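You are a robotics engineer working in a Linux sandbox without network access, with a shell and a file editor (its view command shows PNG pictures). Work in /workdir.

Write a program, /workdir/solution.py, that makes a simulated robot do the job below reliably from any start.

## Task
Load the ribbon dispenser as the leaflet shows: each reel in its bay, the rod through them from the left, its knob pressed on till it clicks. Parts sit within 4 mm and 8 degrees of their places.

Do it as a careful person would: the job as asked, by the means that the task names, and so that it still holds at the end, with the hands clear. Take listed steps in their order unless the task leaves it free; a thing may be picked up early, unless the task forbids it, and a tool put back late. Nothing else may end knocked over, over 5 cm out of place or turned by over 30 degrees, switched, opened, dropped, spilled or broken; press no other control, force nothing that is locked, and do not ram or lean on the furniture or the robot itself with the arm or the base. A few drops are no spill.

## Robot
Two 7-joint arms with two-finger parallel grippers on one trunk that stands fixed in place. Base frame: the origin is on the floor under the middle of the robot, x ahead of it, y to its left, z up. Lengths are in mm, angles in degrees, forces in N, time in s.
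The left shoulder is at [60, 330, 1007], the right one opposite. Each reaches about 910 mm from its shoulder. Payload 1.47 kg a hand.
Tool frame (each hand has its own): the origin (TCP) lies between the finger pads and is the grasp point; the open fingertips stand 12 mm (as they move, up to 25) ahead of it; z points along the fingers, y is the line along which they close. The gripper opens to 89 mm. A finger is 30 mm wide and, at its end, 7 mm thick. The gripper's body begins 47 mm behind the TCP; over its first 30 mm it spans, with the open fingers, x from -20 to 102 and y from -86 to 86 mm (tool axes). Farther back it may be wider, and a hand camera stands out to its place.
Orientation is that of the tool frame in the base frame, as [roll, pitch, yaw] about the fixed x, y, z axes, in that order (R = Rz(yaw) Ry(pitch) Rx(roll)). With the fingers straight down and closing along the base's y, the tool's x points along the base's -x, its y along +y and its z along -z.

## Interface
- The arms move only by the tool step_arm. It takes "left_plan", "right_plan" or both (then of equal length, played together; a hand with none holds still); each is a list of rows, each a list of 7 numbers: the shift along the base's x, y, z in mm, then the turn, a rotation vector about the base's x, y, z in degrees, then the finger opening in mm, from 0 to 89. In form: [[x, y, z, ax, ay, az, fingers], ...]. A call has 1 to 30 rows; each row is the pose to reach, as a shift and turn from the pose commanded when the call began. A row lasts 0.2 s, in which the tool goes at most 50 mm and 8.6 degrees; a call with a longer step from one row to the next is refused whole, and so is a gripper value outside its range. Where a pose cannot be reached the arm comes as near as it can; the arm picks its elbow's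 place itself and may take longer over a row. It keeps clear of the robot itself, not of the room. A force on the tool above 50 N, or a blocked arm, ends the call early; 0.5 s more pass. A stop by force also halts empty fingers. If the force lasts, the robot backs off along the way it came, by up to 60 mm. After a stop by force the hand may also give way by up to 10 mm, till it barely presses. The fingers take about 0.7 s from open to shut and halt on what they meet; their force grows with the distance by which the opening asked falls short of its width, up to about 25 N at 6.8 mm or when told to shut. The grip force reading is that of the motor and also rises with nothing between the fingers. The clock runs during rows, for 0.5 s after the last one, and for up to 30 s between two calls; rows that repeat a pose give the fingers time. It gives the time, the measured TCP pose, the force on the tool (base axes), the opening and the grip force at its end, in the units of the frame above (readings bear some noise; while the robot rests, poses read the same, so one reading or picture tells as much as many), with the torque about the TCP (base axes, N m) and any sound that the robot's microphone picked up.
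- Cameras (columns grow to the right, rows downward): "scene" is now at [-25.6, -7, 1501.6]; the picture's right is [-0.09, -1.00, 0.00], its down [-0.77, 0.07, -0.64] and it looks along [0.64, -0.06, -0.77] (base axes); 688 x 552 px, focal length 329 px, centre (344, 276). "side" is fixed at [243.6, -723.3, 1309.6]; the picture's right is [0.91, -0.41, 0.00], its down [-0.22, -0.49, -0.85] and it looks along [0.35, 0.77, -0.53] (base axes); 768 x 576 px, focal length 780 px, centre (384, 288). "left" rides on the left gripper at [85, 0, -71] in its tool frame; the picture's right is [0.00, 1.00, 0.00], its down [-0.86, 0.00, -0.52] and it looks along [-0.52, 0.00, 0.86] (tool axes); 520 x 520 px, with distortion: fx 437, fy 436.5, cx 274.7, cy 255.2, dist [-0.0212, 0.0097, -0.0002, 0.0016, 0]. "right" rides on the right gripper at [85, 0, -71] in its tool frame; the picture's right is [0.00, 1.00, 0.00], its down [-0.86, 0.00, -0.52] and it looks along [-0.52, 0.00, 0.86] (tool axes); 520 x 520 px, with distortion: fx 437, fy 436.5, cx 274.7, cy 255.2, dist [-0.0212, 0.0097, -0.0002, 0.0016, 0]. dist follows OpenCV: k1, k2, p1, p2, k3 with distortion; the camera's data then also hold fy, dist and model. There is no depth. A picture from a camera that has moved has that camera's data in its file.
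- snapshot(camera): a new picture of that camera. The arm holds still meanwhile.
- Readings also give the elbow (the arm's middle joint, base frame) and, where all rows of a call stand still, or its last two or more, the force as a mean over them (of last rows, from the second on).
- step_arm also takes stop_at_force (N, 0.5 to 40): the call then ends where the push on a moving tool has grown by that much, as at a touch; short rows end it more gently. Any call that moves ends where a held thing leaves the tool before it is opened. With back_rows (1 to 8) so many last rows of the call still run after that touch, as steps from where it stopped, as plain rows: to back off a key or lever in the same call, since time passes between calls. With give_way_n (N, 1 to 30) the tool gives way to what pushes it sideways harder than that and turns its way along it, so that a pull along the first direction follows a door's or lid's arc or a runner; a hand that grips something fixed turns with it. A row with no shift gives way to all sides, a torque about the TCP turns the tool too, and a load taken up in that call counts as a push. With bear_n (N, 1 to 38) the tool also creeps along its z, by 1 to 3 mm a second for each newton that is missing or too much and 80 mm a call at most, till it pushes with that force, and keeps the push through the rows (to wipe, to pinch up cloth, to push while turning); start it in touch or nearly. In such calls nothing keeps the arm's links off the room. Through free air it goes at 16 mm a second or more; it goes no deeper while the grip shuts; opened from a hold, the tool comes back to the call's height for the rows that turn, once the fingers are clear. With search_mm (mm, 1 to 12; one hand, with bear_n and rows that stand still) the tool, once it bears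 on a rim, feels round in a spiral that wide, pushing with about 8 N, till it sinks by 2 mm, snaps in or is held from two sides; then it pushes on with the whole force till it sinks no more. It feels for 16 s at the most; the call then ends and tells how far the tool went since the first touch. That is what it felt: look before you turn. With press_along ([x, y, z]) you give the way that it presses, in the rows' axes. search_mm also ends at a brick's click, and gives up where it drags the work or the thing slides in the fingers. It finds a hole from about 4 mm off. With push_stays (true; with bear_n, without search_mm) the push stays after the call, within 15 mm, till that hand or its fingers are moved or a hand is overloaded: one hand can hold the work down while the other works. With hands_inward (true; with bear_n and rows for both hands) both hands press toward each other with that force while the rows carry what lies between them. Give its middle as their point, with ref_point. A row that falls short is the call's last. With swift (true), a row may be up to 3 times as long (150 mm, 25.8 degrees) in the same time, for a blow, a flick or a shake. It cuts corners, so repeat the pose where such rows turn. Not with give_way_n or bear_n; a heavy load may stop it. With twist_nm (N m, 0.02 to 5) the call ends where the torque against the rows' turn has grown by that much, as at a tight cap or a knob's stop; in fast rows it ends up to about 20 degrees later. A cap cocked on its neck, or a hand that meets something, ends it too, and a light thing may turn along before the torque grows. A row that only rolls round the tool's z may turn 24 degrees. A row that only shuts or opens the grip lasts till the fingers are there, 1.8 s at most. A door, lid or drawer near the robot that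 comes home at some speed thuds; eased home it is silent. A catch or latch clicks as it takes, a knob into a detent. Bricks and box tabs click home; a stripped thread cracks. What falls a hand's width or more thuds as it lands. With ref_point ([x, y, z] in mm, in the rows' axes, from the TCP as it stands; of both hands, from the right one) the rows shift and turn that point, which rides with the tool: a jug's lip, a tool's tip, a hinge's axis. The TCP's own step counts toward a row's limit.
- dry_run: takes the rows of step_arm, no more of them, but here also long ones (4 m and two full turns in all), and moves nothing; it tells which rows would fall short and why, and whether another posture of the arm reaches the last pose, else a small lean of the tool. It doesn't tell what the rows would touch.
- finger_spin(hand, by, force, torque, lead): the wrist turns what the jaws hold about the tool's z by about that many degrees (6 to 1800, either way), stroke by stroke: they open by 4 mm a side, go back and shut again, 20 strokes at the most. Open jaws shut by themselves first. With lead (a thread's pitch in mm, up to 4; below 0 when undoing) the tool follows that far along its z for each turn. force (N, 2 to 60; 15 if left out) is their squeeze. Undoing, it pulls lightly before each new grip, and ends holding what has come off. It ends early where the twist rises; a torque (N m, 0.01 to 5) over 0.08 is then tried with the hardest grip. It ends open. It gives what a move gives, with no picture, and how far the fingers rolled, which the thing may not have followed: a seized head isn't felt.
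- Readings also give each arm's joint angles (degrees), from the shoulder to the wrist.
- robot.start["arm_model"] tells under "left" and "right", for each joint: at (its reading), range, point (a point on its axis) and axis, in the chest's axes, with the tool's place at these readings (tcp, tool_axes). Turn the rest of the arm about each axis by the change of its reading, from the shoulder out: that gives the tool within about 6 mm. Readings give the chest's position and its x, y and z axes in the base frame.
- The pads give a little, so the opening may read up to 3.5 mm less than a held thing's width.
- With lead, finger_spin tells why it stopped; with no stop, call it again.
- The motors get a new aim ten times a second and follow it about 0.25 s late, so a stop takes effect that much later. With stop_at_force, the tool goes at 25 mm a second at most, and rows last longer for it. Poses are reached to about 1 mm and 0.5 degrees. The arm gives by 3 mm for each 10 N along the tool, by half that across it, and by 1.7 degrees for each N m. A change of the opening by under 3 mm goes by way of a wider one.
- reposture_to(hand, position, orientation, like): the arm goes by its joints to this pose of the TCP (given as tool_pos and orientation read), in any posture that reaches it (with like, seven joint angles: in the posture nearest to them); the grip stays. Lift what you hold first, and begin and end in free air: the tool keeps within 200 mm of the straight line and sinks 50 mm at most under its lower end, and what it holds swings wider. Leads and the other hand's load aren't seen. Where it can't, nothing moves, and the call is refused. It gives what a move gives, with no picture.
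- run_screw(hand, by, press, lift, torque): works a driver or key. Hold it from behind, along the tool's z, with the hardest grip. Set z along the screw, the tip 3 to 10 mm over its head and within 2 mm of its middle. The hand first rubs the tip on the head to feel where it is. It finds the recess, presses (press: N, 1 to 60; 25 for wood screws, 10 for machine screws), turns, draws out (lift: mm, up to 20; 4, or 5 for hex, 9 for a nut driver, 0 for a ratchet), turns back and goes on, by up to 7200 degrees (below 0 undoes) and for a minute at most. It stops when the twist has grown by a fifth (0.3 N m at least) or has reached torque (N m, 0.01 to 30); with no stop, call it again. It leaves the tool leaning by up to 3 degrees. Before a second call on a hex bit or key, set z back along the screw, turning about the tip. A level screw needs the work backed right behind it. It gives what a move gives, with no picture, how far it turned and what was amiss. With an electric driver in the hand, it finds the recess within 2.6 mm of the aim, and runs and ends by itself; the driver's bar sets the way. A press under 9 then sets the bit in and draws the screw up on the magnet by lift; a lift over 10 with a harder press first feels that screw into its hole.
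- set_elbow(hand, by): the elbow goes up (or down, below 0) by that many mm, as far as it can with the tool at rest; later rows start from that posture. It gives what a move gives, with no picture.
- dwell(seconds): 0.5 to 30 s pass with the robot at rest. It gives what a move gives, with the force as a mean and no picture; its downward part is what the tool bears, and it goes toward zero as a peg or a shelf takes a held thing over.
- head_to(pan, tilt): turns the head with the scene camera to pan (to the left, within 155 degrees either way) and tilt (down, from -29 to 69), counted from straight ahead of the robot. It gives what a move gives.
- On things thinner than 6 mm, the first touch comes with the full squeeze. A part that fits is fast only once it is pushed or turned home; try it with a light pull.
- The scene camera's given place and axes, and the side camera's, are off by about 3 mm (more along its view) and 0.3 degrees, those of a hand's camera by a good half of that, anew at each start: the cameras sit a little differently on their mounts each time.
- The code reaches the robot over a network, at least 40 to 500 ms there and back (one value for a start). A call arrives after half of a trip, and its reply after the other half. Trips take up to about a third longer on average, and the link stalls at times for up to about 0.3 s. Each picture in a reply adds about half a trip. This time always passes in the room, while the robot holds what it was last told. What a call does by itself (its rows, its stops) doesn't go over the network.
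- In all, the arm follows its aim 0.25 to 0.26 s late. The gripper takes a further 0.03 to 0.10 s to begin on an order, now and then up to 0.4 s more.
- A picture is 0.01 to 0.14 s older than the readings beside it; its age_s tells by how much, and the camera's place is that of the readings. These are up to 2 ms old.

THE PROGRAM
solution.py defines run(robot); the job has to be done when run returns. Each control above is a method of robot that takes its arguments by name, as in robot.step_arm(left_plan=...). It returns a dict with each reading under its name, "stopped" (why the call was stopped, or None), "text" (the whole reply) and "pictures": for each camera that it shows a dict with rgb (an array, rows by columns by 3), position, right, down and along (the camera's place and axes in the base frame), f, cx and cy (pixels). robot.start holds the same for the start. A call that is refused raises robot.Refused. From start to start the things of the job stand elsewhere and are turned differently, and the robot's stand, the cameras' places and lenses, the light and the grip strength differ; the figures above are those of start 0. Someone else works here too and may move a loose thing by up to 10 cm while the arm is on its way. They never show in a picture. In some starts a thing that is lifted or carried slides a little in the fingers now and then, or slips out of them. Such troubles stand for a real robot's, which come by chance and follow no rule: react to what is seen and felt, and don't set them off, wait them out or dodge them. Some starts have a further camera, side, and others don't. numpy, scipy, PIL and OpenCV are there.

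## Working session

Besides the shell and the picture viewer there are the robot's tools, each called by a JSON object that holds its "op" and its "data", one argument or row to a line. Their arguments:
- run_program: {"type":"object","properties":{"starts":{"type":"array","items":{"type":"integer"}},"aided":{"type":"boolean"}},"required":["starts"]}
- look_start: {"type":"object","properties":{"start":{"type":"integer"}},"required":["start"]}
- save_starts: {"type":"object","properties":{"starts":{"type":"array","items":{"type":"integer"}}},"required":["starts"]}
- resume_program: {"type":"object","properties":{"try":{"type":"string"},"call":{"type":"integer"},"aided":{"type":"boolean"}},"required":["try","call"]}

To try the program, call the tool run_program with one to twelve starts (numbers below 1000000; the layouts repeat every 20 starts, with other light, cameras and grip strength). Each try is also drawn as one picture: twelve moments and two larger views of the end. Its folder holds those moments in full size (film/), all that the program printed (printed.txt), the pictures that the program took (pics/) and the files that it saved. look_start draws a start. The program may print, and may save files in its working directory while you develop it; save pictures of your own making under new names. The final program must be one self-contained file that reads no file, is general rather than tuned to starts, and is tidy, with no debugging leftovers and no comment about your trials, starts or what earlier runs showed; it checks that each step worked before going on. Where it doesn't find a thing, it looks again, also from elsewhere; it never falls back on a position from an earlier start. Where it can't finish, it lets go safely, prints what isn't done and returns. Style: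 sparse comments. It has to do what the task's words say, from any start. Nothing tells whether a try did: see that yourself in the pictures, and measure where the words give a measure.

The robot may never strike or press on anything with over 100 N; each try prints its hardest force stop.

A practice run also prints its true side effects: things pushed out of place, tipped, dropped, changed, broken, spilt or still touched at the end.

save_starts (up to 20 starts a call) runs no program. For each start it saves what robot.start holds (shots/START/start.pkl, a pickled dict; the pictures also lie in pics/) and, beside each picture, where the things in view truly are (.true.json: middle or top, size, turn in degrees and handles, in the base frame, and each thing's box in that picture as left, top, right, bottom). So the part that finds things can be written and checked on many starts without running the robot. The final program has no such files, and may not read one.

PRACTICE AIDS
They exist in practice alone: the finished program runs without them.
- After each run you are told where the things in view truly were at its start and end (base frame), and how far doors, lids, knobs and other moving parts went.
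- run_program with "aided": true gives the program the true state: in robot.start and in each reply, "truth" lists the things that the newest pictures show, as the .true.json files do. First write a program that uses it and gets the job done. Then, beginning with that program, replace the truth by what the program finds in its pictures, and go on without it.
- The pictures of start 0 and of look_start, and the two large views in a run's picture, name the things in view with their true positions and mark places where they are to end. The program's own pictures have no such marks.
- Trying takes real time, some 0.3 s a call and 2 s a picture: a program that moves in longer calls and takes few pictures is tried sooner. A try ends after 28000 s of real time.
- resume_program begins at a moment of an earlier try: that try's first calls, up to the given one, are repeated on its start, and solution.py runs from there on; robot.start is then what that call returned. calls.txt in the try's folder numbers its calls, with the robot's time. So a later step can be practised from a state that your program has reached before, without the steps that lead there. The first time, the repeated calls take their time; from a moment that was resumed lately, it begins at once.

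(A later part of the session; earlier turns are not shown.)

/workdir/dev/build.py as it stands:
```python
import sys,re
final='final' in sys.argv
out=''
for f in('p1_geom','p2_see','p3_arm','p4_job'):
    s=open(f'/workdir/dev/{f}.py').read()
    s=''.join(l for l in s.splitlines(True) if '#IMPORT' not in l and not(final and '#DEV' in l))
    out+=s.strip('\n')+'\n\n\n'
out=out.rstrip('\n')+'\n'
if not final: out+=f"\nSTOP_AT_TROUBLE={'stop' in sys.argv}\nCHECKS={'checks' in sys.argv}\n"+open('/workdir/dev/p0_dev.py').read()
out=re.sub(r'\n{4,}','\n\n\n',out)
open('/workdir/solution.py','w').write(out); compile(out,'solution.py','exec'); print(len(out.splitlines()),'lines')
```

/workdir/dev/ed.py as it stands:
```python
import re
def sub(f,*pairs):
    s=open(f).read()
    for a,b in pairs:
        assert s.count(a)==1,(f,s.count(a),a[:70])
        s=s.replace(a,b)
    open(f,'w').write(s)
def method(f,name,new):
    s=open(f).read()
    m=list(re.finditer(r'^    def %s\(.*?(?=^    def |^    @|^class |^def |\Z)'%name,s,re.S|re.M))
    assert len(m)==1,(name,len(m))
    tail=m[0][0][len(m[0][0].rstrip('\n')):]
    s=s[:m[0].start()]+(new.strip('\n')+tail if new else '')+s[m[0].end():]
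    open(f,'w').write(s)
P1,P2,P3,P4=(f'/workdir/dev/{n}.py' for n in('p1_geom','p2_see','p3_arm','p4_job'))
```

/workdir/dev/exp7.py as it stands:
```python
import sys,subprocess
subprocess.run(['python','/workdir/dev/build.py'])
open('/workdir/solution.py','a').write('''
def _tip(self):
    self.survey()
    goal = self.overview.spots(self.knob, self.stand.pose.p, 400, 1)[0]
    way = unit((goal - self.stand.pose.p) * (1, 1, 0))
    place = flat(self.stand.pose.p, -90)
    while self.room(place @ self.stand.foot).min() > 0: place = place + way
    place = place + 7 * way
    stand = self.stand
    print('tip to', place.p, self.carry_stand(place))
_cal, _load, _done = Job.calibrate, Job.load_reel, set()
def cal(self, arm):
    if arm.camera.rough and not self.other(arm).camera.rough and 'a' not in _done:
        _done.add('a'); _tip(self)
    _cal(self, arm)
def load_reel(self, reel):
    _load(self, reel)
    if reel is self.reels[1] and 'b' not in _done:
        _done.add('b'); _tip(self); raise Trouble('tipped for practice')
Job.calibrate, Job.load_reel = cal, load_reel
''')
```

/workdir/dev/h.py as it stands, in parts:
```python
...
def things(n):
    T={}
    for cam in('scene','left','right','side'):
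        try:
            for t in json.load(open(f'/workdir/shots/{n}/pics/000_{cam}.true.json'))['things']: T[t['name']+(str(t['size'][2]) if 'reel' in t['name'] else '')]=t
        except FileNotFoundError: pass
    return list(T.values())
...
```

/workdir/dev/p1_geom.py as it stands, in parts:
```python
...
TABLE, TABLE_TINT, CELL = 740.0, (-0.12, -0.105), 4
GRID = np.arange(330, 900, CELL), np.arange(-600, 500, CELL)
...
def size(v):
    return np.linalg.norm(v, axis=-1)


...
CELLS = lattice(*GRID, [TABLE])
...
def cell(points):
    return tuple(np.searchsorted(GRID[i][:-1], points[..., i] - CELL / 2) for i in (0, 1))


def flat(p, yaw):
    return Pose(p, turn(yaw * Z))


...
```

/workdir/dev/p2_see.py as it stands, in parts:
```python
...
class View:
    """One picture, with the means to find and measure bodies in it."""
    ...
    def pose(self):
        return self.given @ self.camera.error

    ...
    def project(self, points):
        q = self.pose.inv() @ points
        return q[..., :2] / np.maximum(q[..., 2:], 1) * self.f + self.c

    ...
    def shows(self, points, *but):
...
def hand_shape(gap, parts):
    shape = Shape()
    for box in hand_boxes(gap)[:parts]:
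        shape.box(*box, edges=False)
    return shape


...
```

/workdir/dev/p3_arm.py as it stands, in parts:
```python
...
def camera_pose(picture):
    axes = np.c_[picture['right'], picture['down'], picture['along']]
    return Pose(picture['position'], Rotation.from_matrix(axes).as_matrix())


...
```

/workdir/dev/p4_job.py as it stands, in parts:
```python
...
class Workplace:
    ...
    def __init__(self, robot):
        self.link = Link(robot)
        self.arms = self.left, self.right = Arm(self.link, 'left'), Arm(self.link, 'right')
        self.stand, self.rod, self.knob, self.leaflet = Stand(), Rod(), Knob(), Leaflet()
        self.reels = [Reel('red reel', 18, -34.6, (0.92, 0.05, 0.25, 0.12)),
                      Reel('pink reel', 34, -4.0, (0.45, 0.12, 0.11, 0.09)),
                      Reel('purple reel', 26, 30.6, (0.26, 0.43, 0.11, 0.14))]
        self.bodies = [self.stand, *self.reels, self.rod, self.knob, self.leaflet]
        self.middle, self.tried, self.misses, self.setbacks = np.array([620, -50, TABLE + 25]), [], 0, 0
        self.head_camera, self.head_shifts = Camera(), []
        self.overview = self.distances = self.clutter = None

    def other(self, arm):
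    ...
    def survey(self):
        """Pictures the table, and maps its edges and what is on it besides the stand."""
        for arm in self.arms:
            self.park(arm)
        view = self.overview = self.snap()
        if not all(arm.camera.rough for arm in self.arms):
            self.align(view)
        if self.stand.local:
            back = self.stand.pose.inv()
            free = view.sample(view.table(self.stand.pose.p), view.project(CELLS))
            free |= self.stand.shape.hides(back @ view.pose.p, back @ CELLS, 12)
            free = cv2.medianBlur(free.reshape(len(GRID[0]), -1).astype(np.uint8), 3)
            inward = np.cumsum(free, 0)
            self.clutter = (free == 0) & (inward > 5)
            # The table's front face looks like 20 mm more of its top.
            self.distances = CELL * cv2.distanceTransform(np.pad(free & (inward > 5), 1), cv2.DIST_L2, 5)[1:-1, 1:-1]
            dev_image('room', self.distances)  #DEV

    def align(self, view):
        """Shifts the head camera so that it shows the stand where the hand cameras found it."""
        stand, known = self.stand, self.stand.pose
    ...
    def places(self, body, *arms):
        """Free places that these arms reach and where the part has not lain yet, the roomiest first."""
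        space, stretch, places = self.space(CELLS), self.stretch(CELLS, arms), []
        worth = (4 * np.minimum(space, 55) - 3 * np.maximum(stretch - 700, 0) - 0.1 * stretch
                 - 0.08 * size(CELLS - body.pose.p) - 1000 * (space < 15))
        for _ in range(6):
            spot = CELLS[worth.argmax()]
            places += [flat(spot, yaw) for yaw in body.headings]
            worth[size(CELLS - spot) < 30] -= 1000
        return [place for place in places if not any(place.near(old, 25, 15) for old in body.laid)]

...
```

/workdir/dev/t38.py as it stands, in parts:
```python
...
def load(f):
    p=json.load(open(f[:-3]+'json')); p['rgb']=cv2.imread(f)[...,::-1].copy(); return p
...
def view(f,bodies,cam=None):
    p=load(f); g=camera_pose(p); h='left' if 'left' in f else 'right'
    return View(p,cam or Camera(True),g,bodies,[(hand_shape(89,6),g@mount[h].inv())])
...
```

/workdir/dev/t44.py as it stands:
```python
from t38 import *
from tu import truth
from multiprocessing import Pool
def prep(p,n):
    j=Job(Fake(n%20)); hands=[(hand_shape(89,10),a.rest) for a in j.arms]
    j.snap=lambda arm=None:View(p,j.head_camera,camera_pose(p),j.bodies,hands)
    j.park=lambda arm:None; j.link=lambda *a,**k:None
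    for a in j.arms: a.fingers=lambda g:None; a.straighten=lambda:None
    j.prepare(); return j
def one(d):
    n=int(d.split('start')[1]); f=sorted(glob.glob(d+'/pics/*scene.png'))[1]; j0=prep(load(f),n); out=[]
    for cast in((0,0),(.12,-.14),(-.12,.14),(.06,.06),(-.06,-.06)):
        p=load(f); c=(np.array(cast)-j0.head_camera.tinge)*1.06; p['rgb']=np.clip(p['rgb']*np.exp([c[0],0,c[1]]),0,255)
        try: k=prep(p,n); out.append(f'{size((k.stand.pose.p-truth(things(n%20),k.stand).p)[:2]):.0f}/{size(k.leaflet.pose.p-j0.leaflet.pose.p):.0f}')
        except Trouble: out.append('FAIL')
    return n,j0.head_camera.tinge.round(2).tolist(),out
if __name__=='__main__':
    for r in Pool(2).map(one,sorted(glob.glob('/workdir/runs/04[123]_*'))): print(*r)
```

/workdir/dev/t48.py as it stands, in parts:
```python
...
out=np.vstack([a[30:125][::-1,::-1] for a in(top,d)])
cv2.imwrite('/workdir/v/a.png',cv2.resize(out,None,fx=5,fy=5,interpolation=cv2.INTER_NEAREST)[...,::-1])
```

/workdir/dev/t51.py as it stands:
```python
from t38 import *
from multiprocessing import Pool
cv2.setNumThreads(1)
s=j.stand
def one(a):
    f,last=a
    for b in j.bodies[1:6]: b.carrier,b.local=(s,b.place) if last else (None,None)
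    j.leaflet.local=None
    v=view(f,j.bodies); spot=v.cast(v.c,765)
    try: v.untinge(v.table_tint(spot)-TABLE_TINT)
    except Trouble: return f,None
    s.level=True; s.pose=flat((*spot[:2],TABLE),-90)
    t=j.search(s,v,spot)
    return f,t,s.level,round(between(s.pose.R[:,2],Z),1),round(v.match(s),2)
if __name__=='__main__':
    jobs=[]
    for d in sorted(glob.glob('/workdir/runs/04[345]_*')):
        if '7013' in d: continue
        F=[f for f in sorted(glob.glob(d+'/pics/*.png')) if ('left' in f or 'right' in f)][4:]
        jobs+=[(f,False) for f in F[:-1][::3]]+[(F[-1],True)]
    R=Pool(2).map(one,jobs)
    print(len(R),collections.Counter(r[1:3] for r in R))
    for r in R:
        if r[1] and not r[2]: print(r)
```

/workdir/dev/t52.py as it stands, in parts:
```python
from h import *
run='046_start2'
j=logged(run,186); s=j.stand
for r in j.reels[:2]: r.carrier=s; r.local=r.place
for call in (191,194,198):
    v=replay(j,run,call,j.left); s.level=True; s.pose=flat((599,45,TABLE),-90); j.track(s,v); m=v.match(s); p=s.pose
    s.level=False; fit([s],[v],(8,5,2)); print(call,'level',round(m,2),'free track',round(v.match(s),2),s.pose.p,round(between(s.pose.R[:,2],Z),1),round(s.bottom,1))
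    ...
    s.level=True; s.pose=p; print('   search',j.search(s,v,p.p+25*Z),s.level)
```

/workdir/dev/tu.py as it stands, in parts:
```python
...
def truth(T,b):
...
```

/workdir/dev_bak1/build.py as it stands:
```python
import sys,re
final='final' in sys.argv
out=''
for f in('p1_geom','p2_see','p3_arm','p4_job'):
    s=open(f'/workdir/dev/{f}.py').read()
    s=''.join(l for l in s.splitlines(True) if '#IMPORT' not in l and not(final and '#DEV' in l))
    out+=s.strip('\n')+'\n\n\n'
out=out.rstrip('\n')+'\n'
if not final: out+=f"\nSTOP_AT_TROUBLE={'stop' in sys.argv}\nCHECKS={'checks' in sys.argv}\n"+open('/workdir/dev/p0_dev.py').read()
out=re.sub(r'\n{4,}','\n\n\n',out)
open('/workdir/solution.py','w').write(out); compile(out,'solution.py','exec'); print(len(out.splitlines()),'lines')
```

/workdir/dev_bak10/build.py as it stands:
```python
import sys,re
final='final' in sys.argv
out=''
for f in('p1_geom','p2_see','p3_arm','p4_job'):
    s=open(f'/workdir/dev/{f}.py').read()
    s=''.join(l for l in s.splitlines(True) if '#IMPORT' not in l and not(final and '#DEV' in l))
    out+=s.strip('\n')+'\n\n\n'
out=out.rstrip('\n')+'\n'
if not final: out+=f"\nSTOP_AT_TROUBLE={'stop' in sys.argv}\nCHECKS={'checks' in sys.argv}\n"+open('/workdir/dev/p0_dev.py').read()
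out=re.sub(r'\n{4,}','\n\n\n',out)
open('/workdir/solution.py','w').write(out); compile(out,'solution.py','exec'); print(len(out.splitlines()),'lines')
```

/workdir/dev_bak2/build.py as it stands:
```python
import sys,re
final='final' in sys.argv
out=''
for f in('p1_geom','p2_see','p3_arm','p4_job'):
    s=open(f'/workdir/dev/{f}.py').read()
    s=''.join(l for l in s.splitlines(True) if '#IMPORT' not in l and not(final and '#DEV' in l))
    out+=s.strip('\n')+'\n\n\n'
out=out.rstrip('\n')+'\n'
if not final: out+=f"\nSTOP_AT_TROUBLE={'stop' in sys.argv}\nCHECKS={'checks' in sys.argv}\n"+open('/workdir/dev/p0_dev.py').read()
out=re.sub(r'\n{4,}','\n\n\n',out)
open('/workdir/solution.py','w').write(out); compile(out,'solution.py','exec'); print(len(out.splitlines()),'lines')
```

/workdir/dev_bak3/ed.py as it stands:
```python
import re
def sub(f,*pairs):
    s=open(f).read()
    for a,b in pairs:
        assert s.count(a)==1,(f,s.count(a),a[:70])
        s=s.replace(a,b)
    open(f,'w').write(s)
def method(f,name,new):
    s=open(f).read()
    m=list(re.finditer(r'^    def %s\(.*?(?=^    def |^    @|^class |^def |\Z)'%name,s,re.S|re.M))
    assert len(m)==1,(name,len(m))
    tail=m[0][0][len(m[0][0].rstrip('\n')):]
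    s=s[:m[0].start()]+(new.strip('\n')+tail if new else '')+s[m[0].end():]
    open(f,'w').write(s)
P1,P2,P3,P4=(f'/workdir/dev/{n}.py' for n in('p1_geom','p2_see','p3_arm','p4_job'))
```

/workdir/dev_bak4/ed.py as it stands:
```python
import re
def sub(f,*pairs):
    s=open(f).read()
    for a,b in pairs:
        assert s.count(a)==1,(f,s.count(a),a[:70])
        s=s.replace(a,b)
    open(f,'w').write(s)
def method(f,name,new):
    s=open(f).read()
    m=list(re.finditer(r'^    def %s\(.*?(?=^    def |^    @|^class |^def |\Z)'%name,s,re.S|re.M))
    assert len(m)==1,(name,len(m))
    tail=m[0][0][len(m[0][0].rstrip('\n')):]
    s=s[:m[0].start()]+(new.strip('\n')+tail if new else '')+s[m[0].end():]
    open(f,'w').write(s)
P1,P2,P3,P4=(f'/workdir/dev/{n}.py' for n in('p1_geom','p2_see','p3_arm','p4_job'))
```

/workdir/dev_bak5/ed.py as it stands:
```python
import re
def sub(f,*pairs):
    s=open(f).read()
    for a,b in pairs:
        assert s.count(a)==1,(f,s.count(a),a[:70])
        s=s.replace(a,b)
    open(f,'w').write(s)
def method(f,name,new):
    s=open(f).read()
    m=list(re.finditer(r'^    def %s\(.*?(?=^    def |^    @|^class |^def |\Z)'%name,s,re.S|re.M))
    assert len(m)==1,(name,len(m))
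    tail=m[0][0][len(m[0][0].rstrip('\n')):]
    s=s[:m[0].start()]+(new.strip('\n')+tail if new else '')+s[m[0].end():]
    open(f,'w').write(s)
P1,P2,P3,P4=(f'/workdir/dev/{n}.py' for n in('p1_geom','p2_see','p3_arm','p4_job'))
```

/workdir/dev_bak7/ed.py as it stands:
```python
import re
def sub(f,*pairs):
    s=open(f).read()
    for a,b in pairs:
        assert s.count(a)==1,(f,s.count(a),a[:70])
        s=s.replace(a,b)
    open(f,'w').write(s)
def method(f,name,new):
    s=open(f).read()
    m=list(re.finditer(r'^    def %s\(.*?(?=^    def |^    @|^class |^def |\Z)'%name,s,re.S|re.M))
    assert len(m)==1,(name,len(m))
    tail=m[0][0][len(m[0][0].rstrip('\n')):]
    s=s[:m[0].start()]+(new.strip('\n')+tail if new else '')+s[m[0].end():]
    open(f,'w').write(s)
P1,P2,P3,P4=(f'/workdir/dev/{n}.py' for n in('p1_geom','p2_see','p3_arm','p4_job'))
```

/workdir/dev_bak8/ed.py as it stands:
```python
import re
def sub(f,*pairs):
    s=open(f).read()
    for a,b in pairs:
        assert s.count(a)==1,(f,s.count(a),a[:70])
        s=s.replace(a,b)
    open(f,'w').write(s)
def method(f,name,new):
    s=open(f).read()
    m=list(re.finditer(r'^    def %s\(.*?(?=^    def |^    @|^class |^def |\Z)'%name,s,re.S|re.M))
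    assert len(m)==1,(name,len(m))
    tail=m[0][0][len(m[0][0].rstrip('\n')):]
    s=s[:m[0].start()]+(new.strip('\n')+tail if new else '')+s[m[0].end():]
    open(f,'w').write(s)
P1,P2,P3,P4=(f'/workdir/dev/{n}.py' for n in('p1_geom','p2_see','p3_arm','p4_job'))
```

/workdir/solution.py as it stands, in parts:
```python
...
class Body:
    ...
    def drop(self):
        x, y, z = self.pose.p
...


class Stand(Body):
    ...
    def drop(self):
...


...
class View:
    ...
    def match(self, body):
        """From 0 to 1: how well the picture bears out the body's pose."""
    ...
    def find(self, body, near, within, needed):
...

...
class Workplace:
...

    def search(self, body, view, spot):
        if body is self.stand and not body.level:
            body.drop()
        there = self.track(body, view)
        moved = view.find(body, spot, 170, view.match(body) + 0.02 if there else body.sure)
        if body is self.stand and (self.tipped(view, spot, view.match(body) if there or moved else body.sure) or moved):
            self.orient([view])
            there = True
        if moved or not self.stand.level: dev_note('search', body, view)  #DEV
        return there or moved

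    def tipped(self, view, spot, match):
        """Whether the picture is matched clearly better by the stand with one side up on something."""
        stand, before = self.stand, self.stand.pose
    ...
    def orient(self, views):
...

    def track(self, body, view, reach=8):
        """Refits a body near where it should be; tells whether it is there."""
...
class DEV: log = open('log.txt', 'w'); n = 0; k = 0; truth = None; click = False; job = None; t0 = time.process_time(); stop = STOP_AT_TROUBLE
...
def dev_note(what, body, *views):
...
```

```bash
cd /workdir/dev; python - <<'E'
from ed import *
sub(P4,('''        self.overview = self.distances = self.clutter = None
''','''        self.overview = self.distances = self.off_edge = self.clutter = None
'''),
('''            inward = np.cumsum(free, 0)
            self.clutter = (free == 0) & (inward > 5)
            # The table's front face looks like 20 mm more of its top.
            self.distances = CELL * cv2.distanceTransform(np.pad(free & (inward > 5), 1), cv2.DIST_L2, 5)[1:-1, 1:-1]
''','''            # The table's front face looks like 20 mm more of its top.
            top = np.cumsum(free, 0) > 5
            self.clutter = top & (free == 0)
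            self.off_edge = CELL * cv2.distanceTransform(top.astype(np.uint8), cv2.DIST_L2, 5).ravel()
            self.distances = CELL * cv2.distanceTransform(np.pad(top & free, 1), cv2.DIST_L2, 5)[1:-1, 1:-1]
'''),
('''has not lain yet, the roomiest first."""''','''has not lain yet, the safest first."""'''),
('''        worth = (4 * np.minimum(space, 55) - 3 * np.maximum(stretch - 700, 0) - 0.1 * stretch
                 - 0.08 * size(CELLS - body.pose.p) - 1000 * (space < 15))
''','''        worth = (4 * np.minimum(space, 45) + 1.5 * np.minimum(self.off_edge, 130) - 3 * np.maximum(stretch - 700, 0)
                 - 0.1 * stretch - 0.08 * size(CELLS - body.pose.p) - 1000 * (space < 15))
'''))
E
cat > t53.py <<'E'
from t44 import *
cv2.setNumThreads(1)
def one(d):
    n=int(d.split('start')[1]); F=sorted(glob.glob(d+'/pics/*scene.png')); k=prep(load(F[1]),n); T=things(n%20)
    p=load(F[-2]); hands=[(hand_shape(89,10),a.rest) for a in k.arms]
    k.snap=lambda arm=None:View(p,k.head_camera,camera_pose(p),k.bodies,hands)
    for r in k.reels: r.carrier,r.local=k.stand,r.place
    g=camera_pose(load(sorted(glob.glob(d+'/pics/*right.png'))[-1])); k.stand.pose=flat((*(g@(230*Z))[:2],TABLE),-90)
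    k.survey()
    uv=k.overview.project(CELLS).astype(np.float32).reshape(len(GRID[0]),-1,2)
    top=cv2.remap(p['rgb'],uv[...,0],uv[...,1],cv2.INTER_CUBIC)
    e=k.off_edge.reshape(top.shape[:2]); top[(e>98)&(e<=102)]=(0,0,255)
    top=cv2.resize(top,None,fx=2,fy=2,interpolation=cv2.INTER_CUBIC)
    for b,arms,col in((k.rod,[k.left],(255,0,0)),(k.knob,k.arms,(255,255,0))):
        b.local=truth(T,b) or flat((600,150,765),-90)
        for i,pl in enumerate(k.places(b,*arms)[::len(b.headings)]):
            a,c=cell(pl.p); cv2.putText(top,str(i+1),(int(c)*2-4,int(a)*2+4),0,.4,col,1)
    return top[40:240]
if __name__=='__main__':
    R=Pool(2).map(one,sorted(glob.glob('/workdir/runs/04[45]_*'))[:12])
    cv2.imwrite('/workdir/v/a.png',np.vstack([np.hstack(R[i:i+3]) for i in range(0,12,3)])[...,::-1])
E
python t53.py
```

```text
(no output)
```

View /workdir/v/a.png

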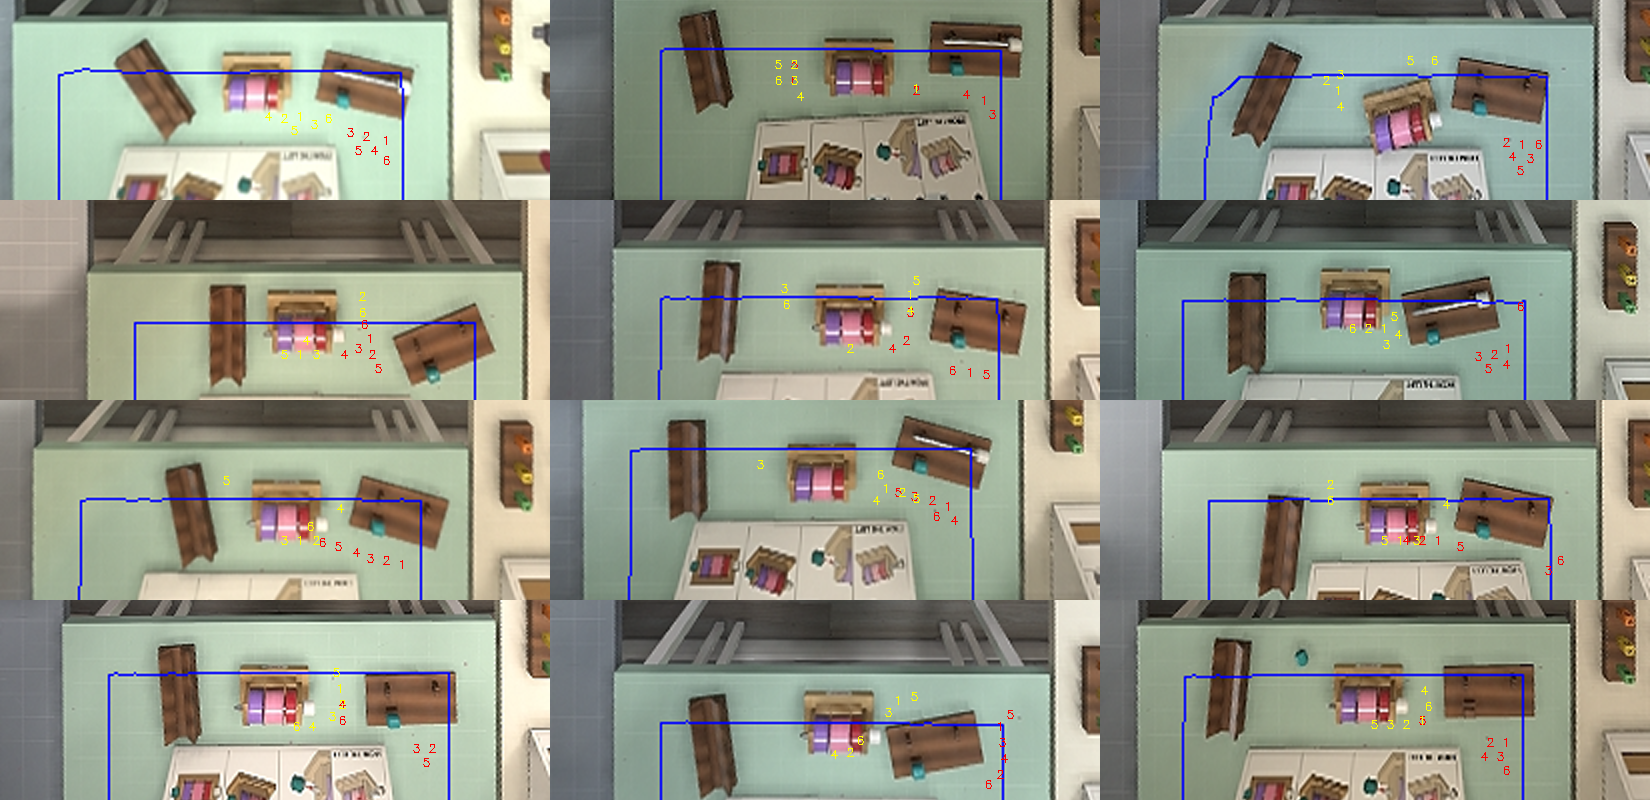

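```bash
cd /workdir/dev; python - <<'E'
from ed import *
sub(P4,('''        worth = (4 * np.minimum(space, 45) + 1.5 * np.minimum(self.off_edge, 130) - 3 * np.maximum(stretch - 700, 0)
                 - 0.1 * stretch - 0.08 * size(CELLS - body.pose.p) - 1000 * (space < 15))
''','''        safety = 4 * np.minimum(space, 55) + np.minimum(self.off_edge, 120) + 60 * self.overview.shows(CELLS, body)
        effort = 3 * np.maximum(stretch - 700, 0) + 0.1 * stretch + 0.08 * size(CELLS - body.pose.p)
        worth = safety - effort - 1000 * (space < 15)
'''))
E
python t53.py
```

```text
(no output)
```

View /workdir/v/a.png

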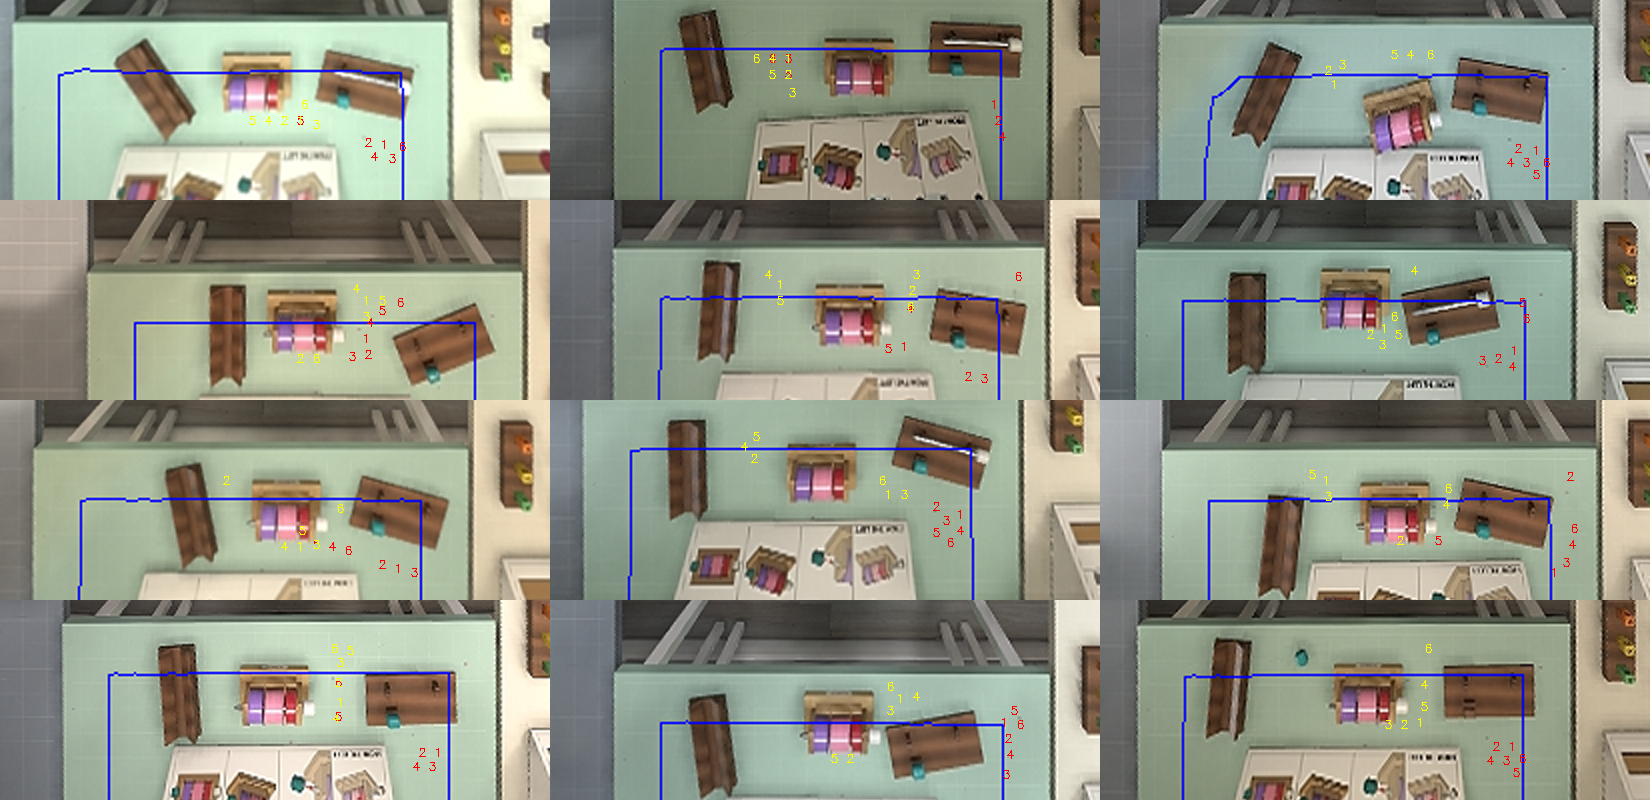

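```bash
cd /workdir/dev; sed -i 's/F\[:-1\]\[::3\]/F[:-1][1::4]/' t51.py; OMP_NUM_THREADS=1 OPENBLAS_NUM_THREADS=1 timeout 560 python t51.py; python exp7.py
```

```text
389 Counter({(True, True): 229, (False, True): 160})
1767 lines
```

{"op": "run_program", "data": {
  "starts": [2,11,16],
  "aided": true
}}

```text
start 2: the program ran to its end; ended at 842 s after 395 calls; force stops 0; side effects: none; picture: runs/047_start2/film.png
truly, at the start (base frame, mm): ribbon dispenser stand middle [617.0, 5.0, 774.0], turned -74.0 degrees; satin ribbon reel middle [596.0, -266.0, 777.0], turned 157.0 degrees; satin ribbon reel middle [533.0, -239.0, 777.0], turned 157.0 degrees; satin ribbon reel middle [648.0, -289.0, 777.0], turned 157.0 degrees; dispenser rod middle [555.0, 210.0, 766.0], turned -67.0 degrees; rod knob middle [600.0, 156.0, 764.0], turned 78.0 degrees; rod rest middle [582.0, 201.0, 753.0], turned -100.0 degrees; letter peg middle [475.0, 480.0, 767.0], turned -90.0 degrees; letter peg middle [420.0, 480.0, 767.0], turned -90.0 degrees; letter peg middle [530.0, 480.0, 767.0], turned -90.0 degrees; letter rack middle [475.0, 480.0, 750.0], turned -90.0 degrees
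truly, at the end (base frame, mm): ribbon dispenser stand middle [589.0, -18.0, 774.0], turned -90.0 degrees; satin ribbon reel middle [589.0, 17.0, 789.0], turned -180.0 degrees; satin ribbon reel middle [589.0, -13.0, 789.0], turned -180.0 degrees; satin ribbon reel middle [589.0, -48.0, 789.0], turned -180.0 degrees; dispenser rod middle [589.0, -14.0, 791.0], turned -180.0 degrees; rod knob middle [589.0, -85.0, 791.0], turned 180.0 degrees; letter peg middle [420.0, 480.0, 767.0], turned -90.0 degrees; letter peg middle [475.0, 480.0, 767.0], turned -90.0 degrees; letter rack middle [475.0, 480.0, 750.0], turned -90.0 degrees; letter peg middle [530.0, 480.0, 767.0], turned -90.0 degrees; peg holder middle [475.0, 665.0, 758.0], turned -90.0 degrees; spool cradle middle [585.0, -261.0, 752.0], turned -23.0 degrees; stamp handle middle [575.0, 665.0, 790.0], turned -90.0 degrees; handle rest middle [575.0, 665.0, 749.0], turned -90.0 degrees; rod rest middle [582.0, 201.0, 753.0], turned -100.0 degrees
tip to [613.63  41.03 740.  ] True
While setting the stand: the stand is not flat in its working place.
tip to [595.4   45.66 740.  ] True
While loading the pink reel: tipped for practice.
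The dispenser is loaded.

start 11: the program ran to its end; ended at 941 s after 443 calls; force stops 0; side effects: none; picture: runs/047_start11/film.png
truly, at the start (base frame, mm): ribbon dispenser stand middle [575.0, -163.0, 774.0], turned -32.0 degrees; satin ribbon reel middle [585.0, -344.0, 777.0], turned 175.0 degrees; satin ribbon reel middle [516.0, -338.0, 777.0], turned 175.0 degrees; satin ribbon reel middle [642.0, -349.0, 777.0], turned 175.0 degrees; dispenser rod middle [558.0, 178.0, 766.0], turned -56.0 degrees; rod knob middle [613.0, 134.0, 764.0], turned 89.0 degrees; rod rest middle [586.0, 175.0, 753.0], turned -89.0 degrees
truly, at the end (base frame, mm): ribbon dispenser stand middle [583.0, -30.0, 774.0], turned -90.0 degrees; satin ribbon reel middle [583.0, 4.0, 789.0], turned -180.0 degrees; satin ribbon reel middle [583.0, -26.0, 789.0], turned -180.0 degrees; satin ribbon reel middle [583.0, -61.0, 789.0], turned -180.0 degrees; dispenser rod middle [583.0, -27.0, 791.0], turned -180.0 degrees; rod knob middle [583.0, -98.0, 791.0], turned 0.0 degrees; letter peg middle [420.0, 430.0, 767.0], turned -90.0 degrees; letter peg middle [475.0, 430.0, 767.0], turned -90.0 degrees; letter rack middle [475.0, 430.0, 750.0], turned -90.0 degrees; letter peg middle [530.0, 430.0, 767.0], turned -90.0 degrees; peg holder middle [475.0, 615.0, 758.0], turned -90.0 degrees; spool cradle middle [573.0, -342.0, 752.0], turned -5.0 degrees; stamp handle middle [575.0, 615.0, 790.0], turned -90.0 degrees; handle rest middle [575.0, 615.0, 749.0], turned -90.0 degrees
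tip to [593.91  21.65 740.  ] True
While setting the stand: the stand is not flat in its working place.
tip to [596.41  21.31 740.  ] True
While loading the pink reel: tipped for practice.
The dispenser is loaded.

start 16: the program ran to its end; ended at 872 s after 440 calls; force stops 0; side effects: none; picture: runs/047_start16/film.png
truly, at the start (base frame, mm): ribbon dispenser stand middle [677.0, -28.0, 774.0], turned -53.0 degrees; satin ribbon reel middle [684.0, -276.0, 777.0], turned -158.0 degrees; satin ribbon reel middle [620.0, -301.0, 777.0], turned -158.0 degrees; satin ribbon reel middle [737.0, -255.0, 777.0], turned -158.0 degrees; dispenser rod middle [658.0, 244.0, 766.0], turned -61.0 degrees; rod knob middle [709.0, 196.0, 764.0], turned 84.0 degrees; peg holder middle [575.0, 665.0, 758.0], turned -90.0 degrees; letter peg middle [520.0, 850.0, 767.0], turned -90.0 degrees; letter peg middle [520.0, 480.0, 767.0], turned -90.0 degrees; stamp handle middle [675.0, 665.0, 790.0], turned -90.0 degrees; letter peg middle [575.0, 850.0, 767.0], turned -90.0 degrees; letter peg middle [575.0, 480.0, 767.0], turned -90.0 degrees; letter rack middle [575.0, 850.0, 750.0], turned -90.0 degrees; handle rest middle [675.0, 665.0, 749.0], turned -90.0 degrees; letter rack middle [575.0, 480.0, 750.0], turned -90.0 degrees; letter peg middle [630.0, 850.0, 767.0], turned -90.0 degrees
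truly, at the end (base frame, mm): ribbon dispenser stand middle [629.0, -1.0, 774.0], turned -89.0 degrees; satin ribbon reel middle [629.0, 33.0, 789.0], turned -179.0 degrees; satin ribbon reel middle [629.0, 3.0, 789.0], turned -179.0 degrees; satin ribbon reel middle [630.0, -32.0, 789.0], turned -179.0 degrees; dispenser rod middle [629.0, 2.0, 791.0], turned -179.0 degrees; rod knob middle [631.0, -69.0, 791.0], turned 1.0 degrees; letter peg middle [520.0, 480.0, 767.0], turned -90.0 degrees; letter peg middle [575.0, 480.0, 767.0], turned -90.0 degrees; letter rack middle [575.0, 480.0, 750.0], turned -90.0 degrees; letter peg middle [630.0, 480.0, 767.0], turned -90.0 degrees; peg holder middle [575.0, 665.0, 758.0], turned -90.0 degrees
While setting the stand: the stand slipped out of the fingers.
tip to [695.18  85.88 741.79] True
tip to [661.8  84.5 740. ] True
While loading the pink reel: tipped for practice.
While loading the purple reel: the purple reel slipped out of the fingers.
The dispenser is loaded.
```

```bash
cd /workdir/dev; python - <<'E'
from ed import *
method(P4,'search','''
    def search(self, body, view, spot):
        if body is self.stand and not body.level:
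            body.drop()
        there = self.track(body, view)
        moved = view.find(body, spot, 170, view.match(body) + 0.02 if there else body.sure)
        if body is self.stand:
            moved |= self.tipped(view, spot, view.match(body) if there or moved else body.sure)
            if moved:
                self.orient([view])
        if moved: dev_note('search', body, view)  #DEV
        return there or moved
''')
E
python t52.py | grep search; python build.py final; cd ..; mkdir -p dev_bak12; cp dev/p?_*.py dev_bak12/; cp solution.py dev_bak12/final_v7.py; md5sum solution.py; diff dev_bak11/final_v6.py solution.py | grep '^>' ; awk 'length>120' solution.py; grep -n "dev_\|DEV\|truth\|open(" solution.py
```

```text
   search True False
   search True False
   search True False
1694 lines
0fff416619cd78bceb83e1c1d2b7ac93  solution.py
>     def drop(self):
>         self.level = True
>         super().drop()
> 
>         step, span = (4.0, 52) if isinstance(body, Stand) else (2.5, 0.7 * body.radius)
>         self.head_camera, self.head_shifts = Camera(), []
>         self.overview = self.distances = self.off_edge = self.clutter = None
>         if not all(arm.camera.rough for arm in self.arms):
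>             self.align(view)
>             top = np.cumsum(free, 0) > 5
>             self.clutter = top & (free == 0)
>             self.off_edge = CELL * cv2.distanceTransform(top.astype(np.uint8), cv2.DIST_L2, 5).ravel()
>             self.distances = CELL * cv2.distanceTransform(np.pad(top & free, 1), cv2.DIST_L2, 5)[1:-1, 1:-1]
> 
>     def align(self, view):
>         """Shifts the head camera so that it shows the stand where the hand cameras found it."""
>         stand, known = self.stand, self.stand.pose
>         if stand.level and self.track(stand, view, 6) and view.match(stand) > 0.5 and stand.pose.near(known, 20, 3):
>             self.head_shifts.append(view.camera.error.p + (known.p - stand.pose.p) @ view.given.R)
>             view.camera.error = Pose(np.median(self.head_shifts, 0))
>         stand.pose = known
>         if body is self.stand and not body.level:
>             body.drop()
>         if body is self.stand:
>             moved |= self.tipped(view, spot, view.match(body) if there or moved else body.sure)
>             if moved:
>                 self.orient([view])
>     def tipped(self, view, spot, match):
>         """Whether the picture is matched clearly better by the stand with one side up on something."""
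>         stand, before = self.stand, self.stand.pose
>         stand.level = False
>         self.likeliest(stand, [before @ Pose(4 * Z, turn(4 * axis)) for axis in (X, Y, -X, -Y)], [view])
>         view.find(stand, spot, 170, view.match(stand) + 0.02)
>         if not (view.match(stand) > match + 0.06 and 1.5 < between(stand.pose.R[:, 2], Z) < 20
>                 and abs(stand.bottom - TABLE) < 5):
>             stand.level, stand.pose = True, before
>         return not stand.level
> 
>         if not stand.level:
>             return
>         """Free places that these arms reach and where the part has not lain yet, the safest first."""
>         safety = 4 * np.minimum(space, 55) + np.minimum(self.off_edge, 120) + 60 * self.overview.shows(CELLS, body)
>         effort = 3 * np.maximum(stretch - 700, 0) + 0.1 * stretch + 0.08 * size(CELLS - body.pose.p)
>         worth = safety - effort - 1000 * (space < 15)
>                  - 2 * np.maximum(self.stretch(CELLS) - 650, 0) - 1000 * (room < 12))
>         stand = self.stand
>         return stand.level and abs(wrap(stand.pose.yaw + 90)) < 20 and self.stretch(stand.pose.p) < 715
>         """Sets the stand flat where both hands reach it, with its left end to the left."""
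>         self.calibrate(self.nearest(stand.pose.p)[0])
>             if not any(arm.camera.rough for arm in self.arms):
>         for arm in self.arms:
>             self.calibrate(arm)
>             if not self.handy():
>                 raise Trouble('the stand is not flat in its working place')
>             if not doubtful or not self.stand.level:
```

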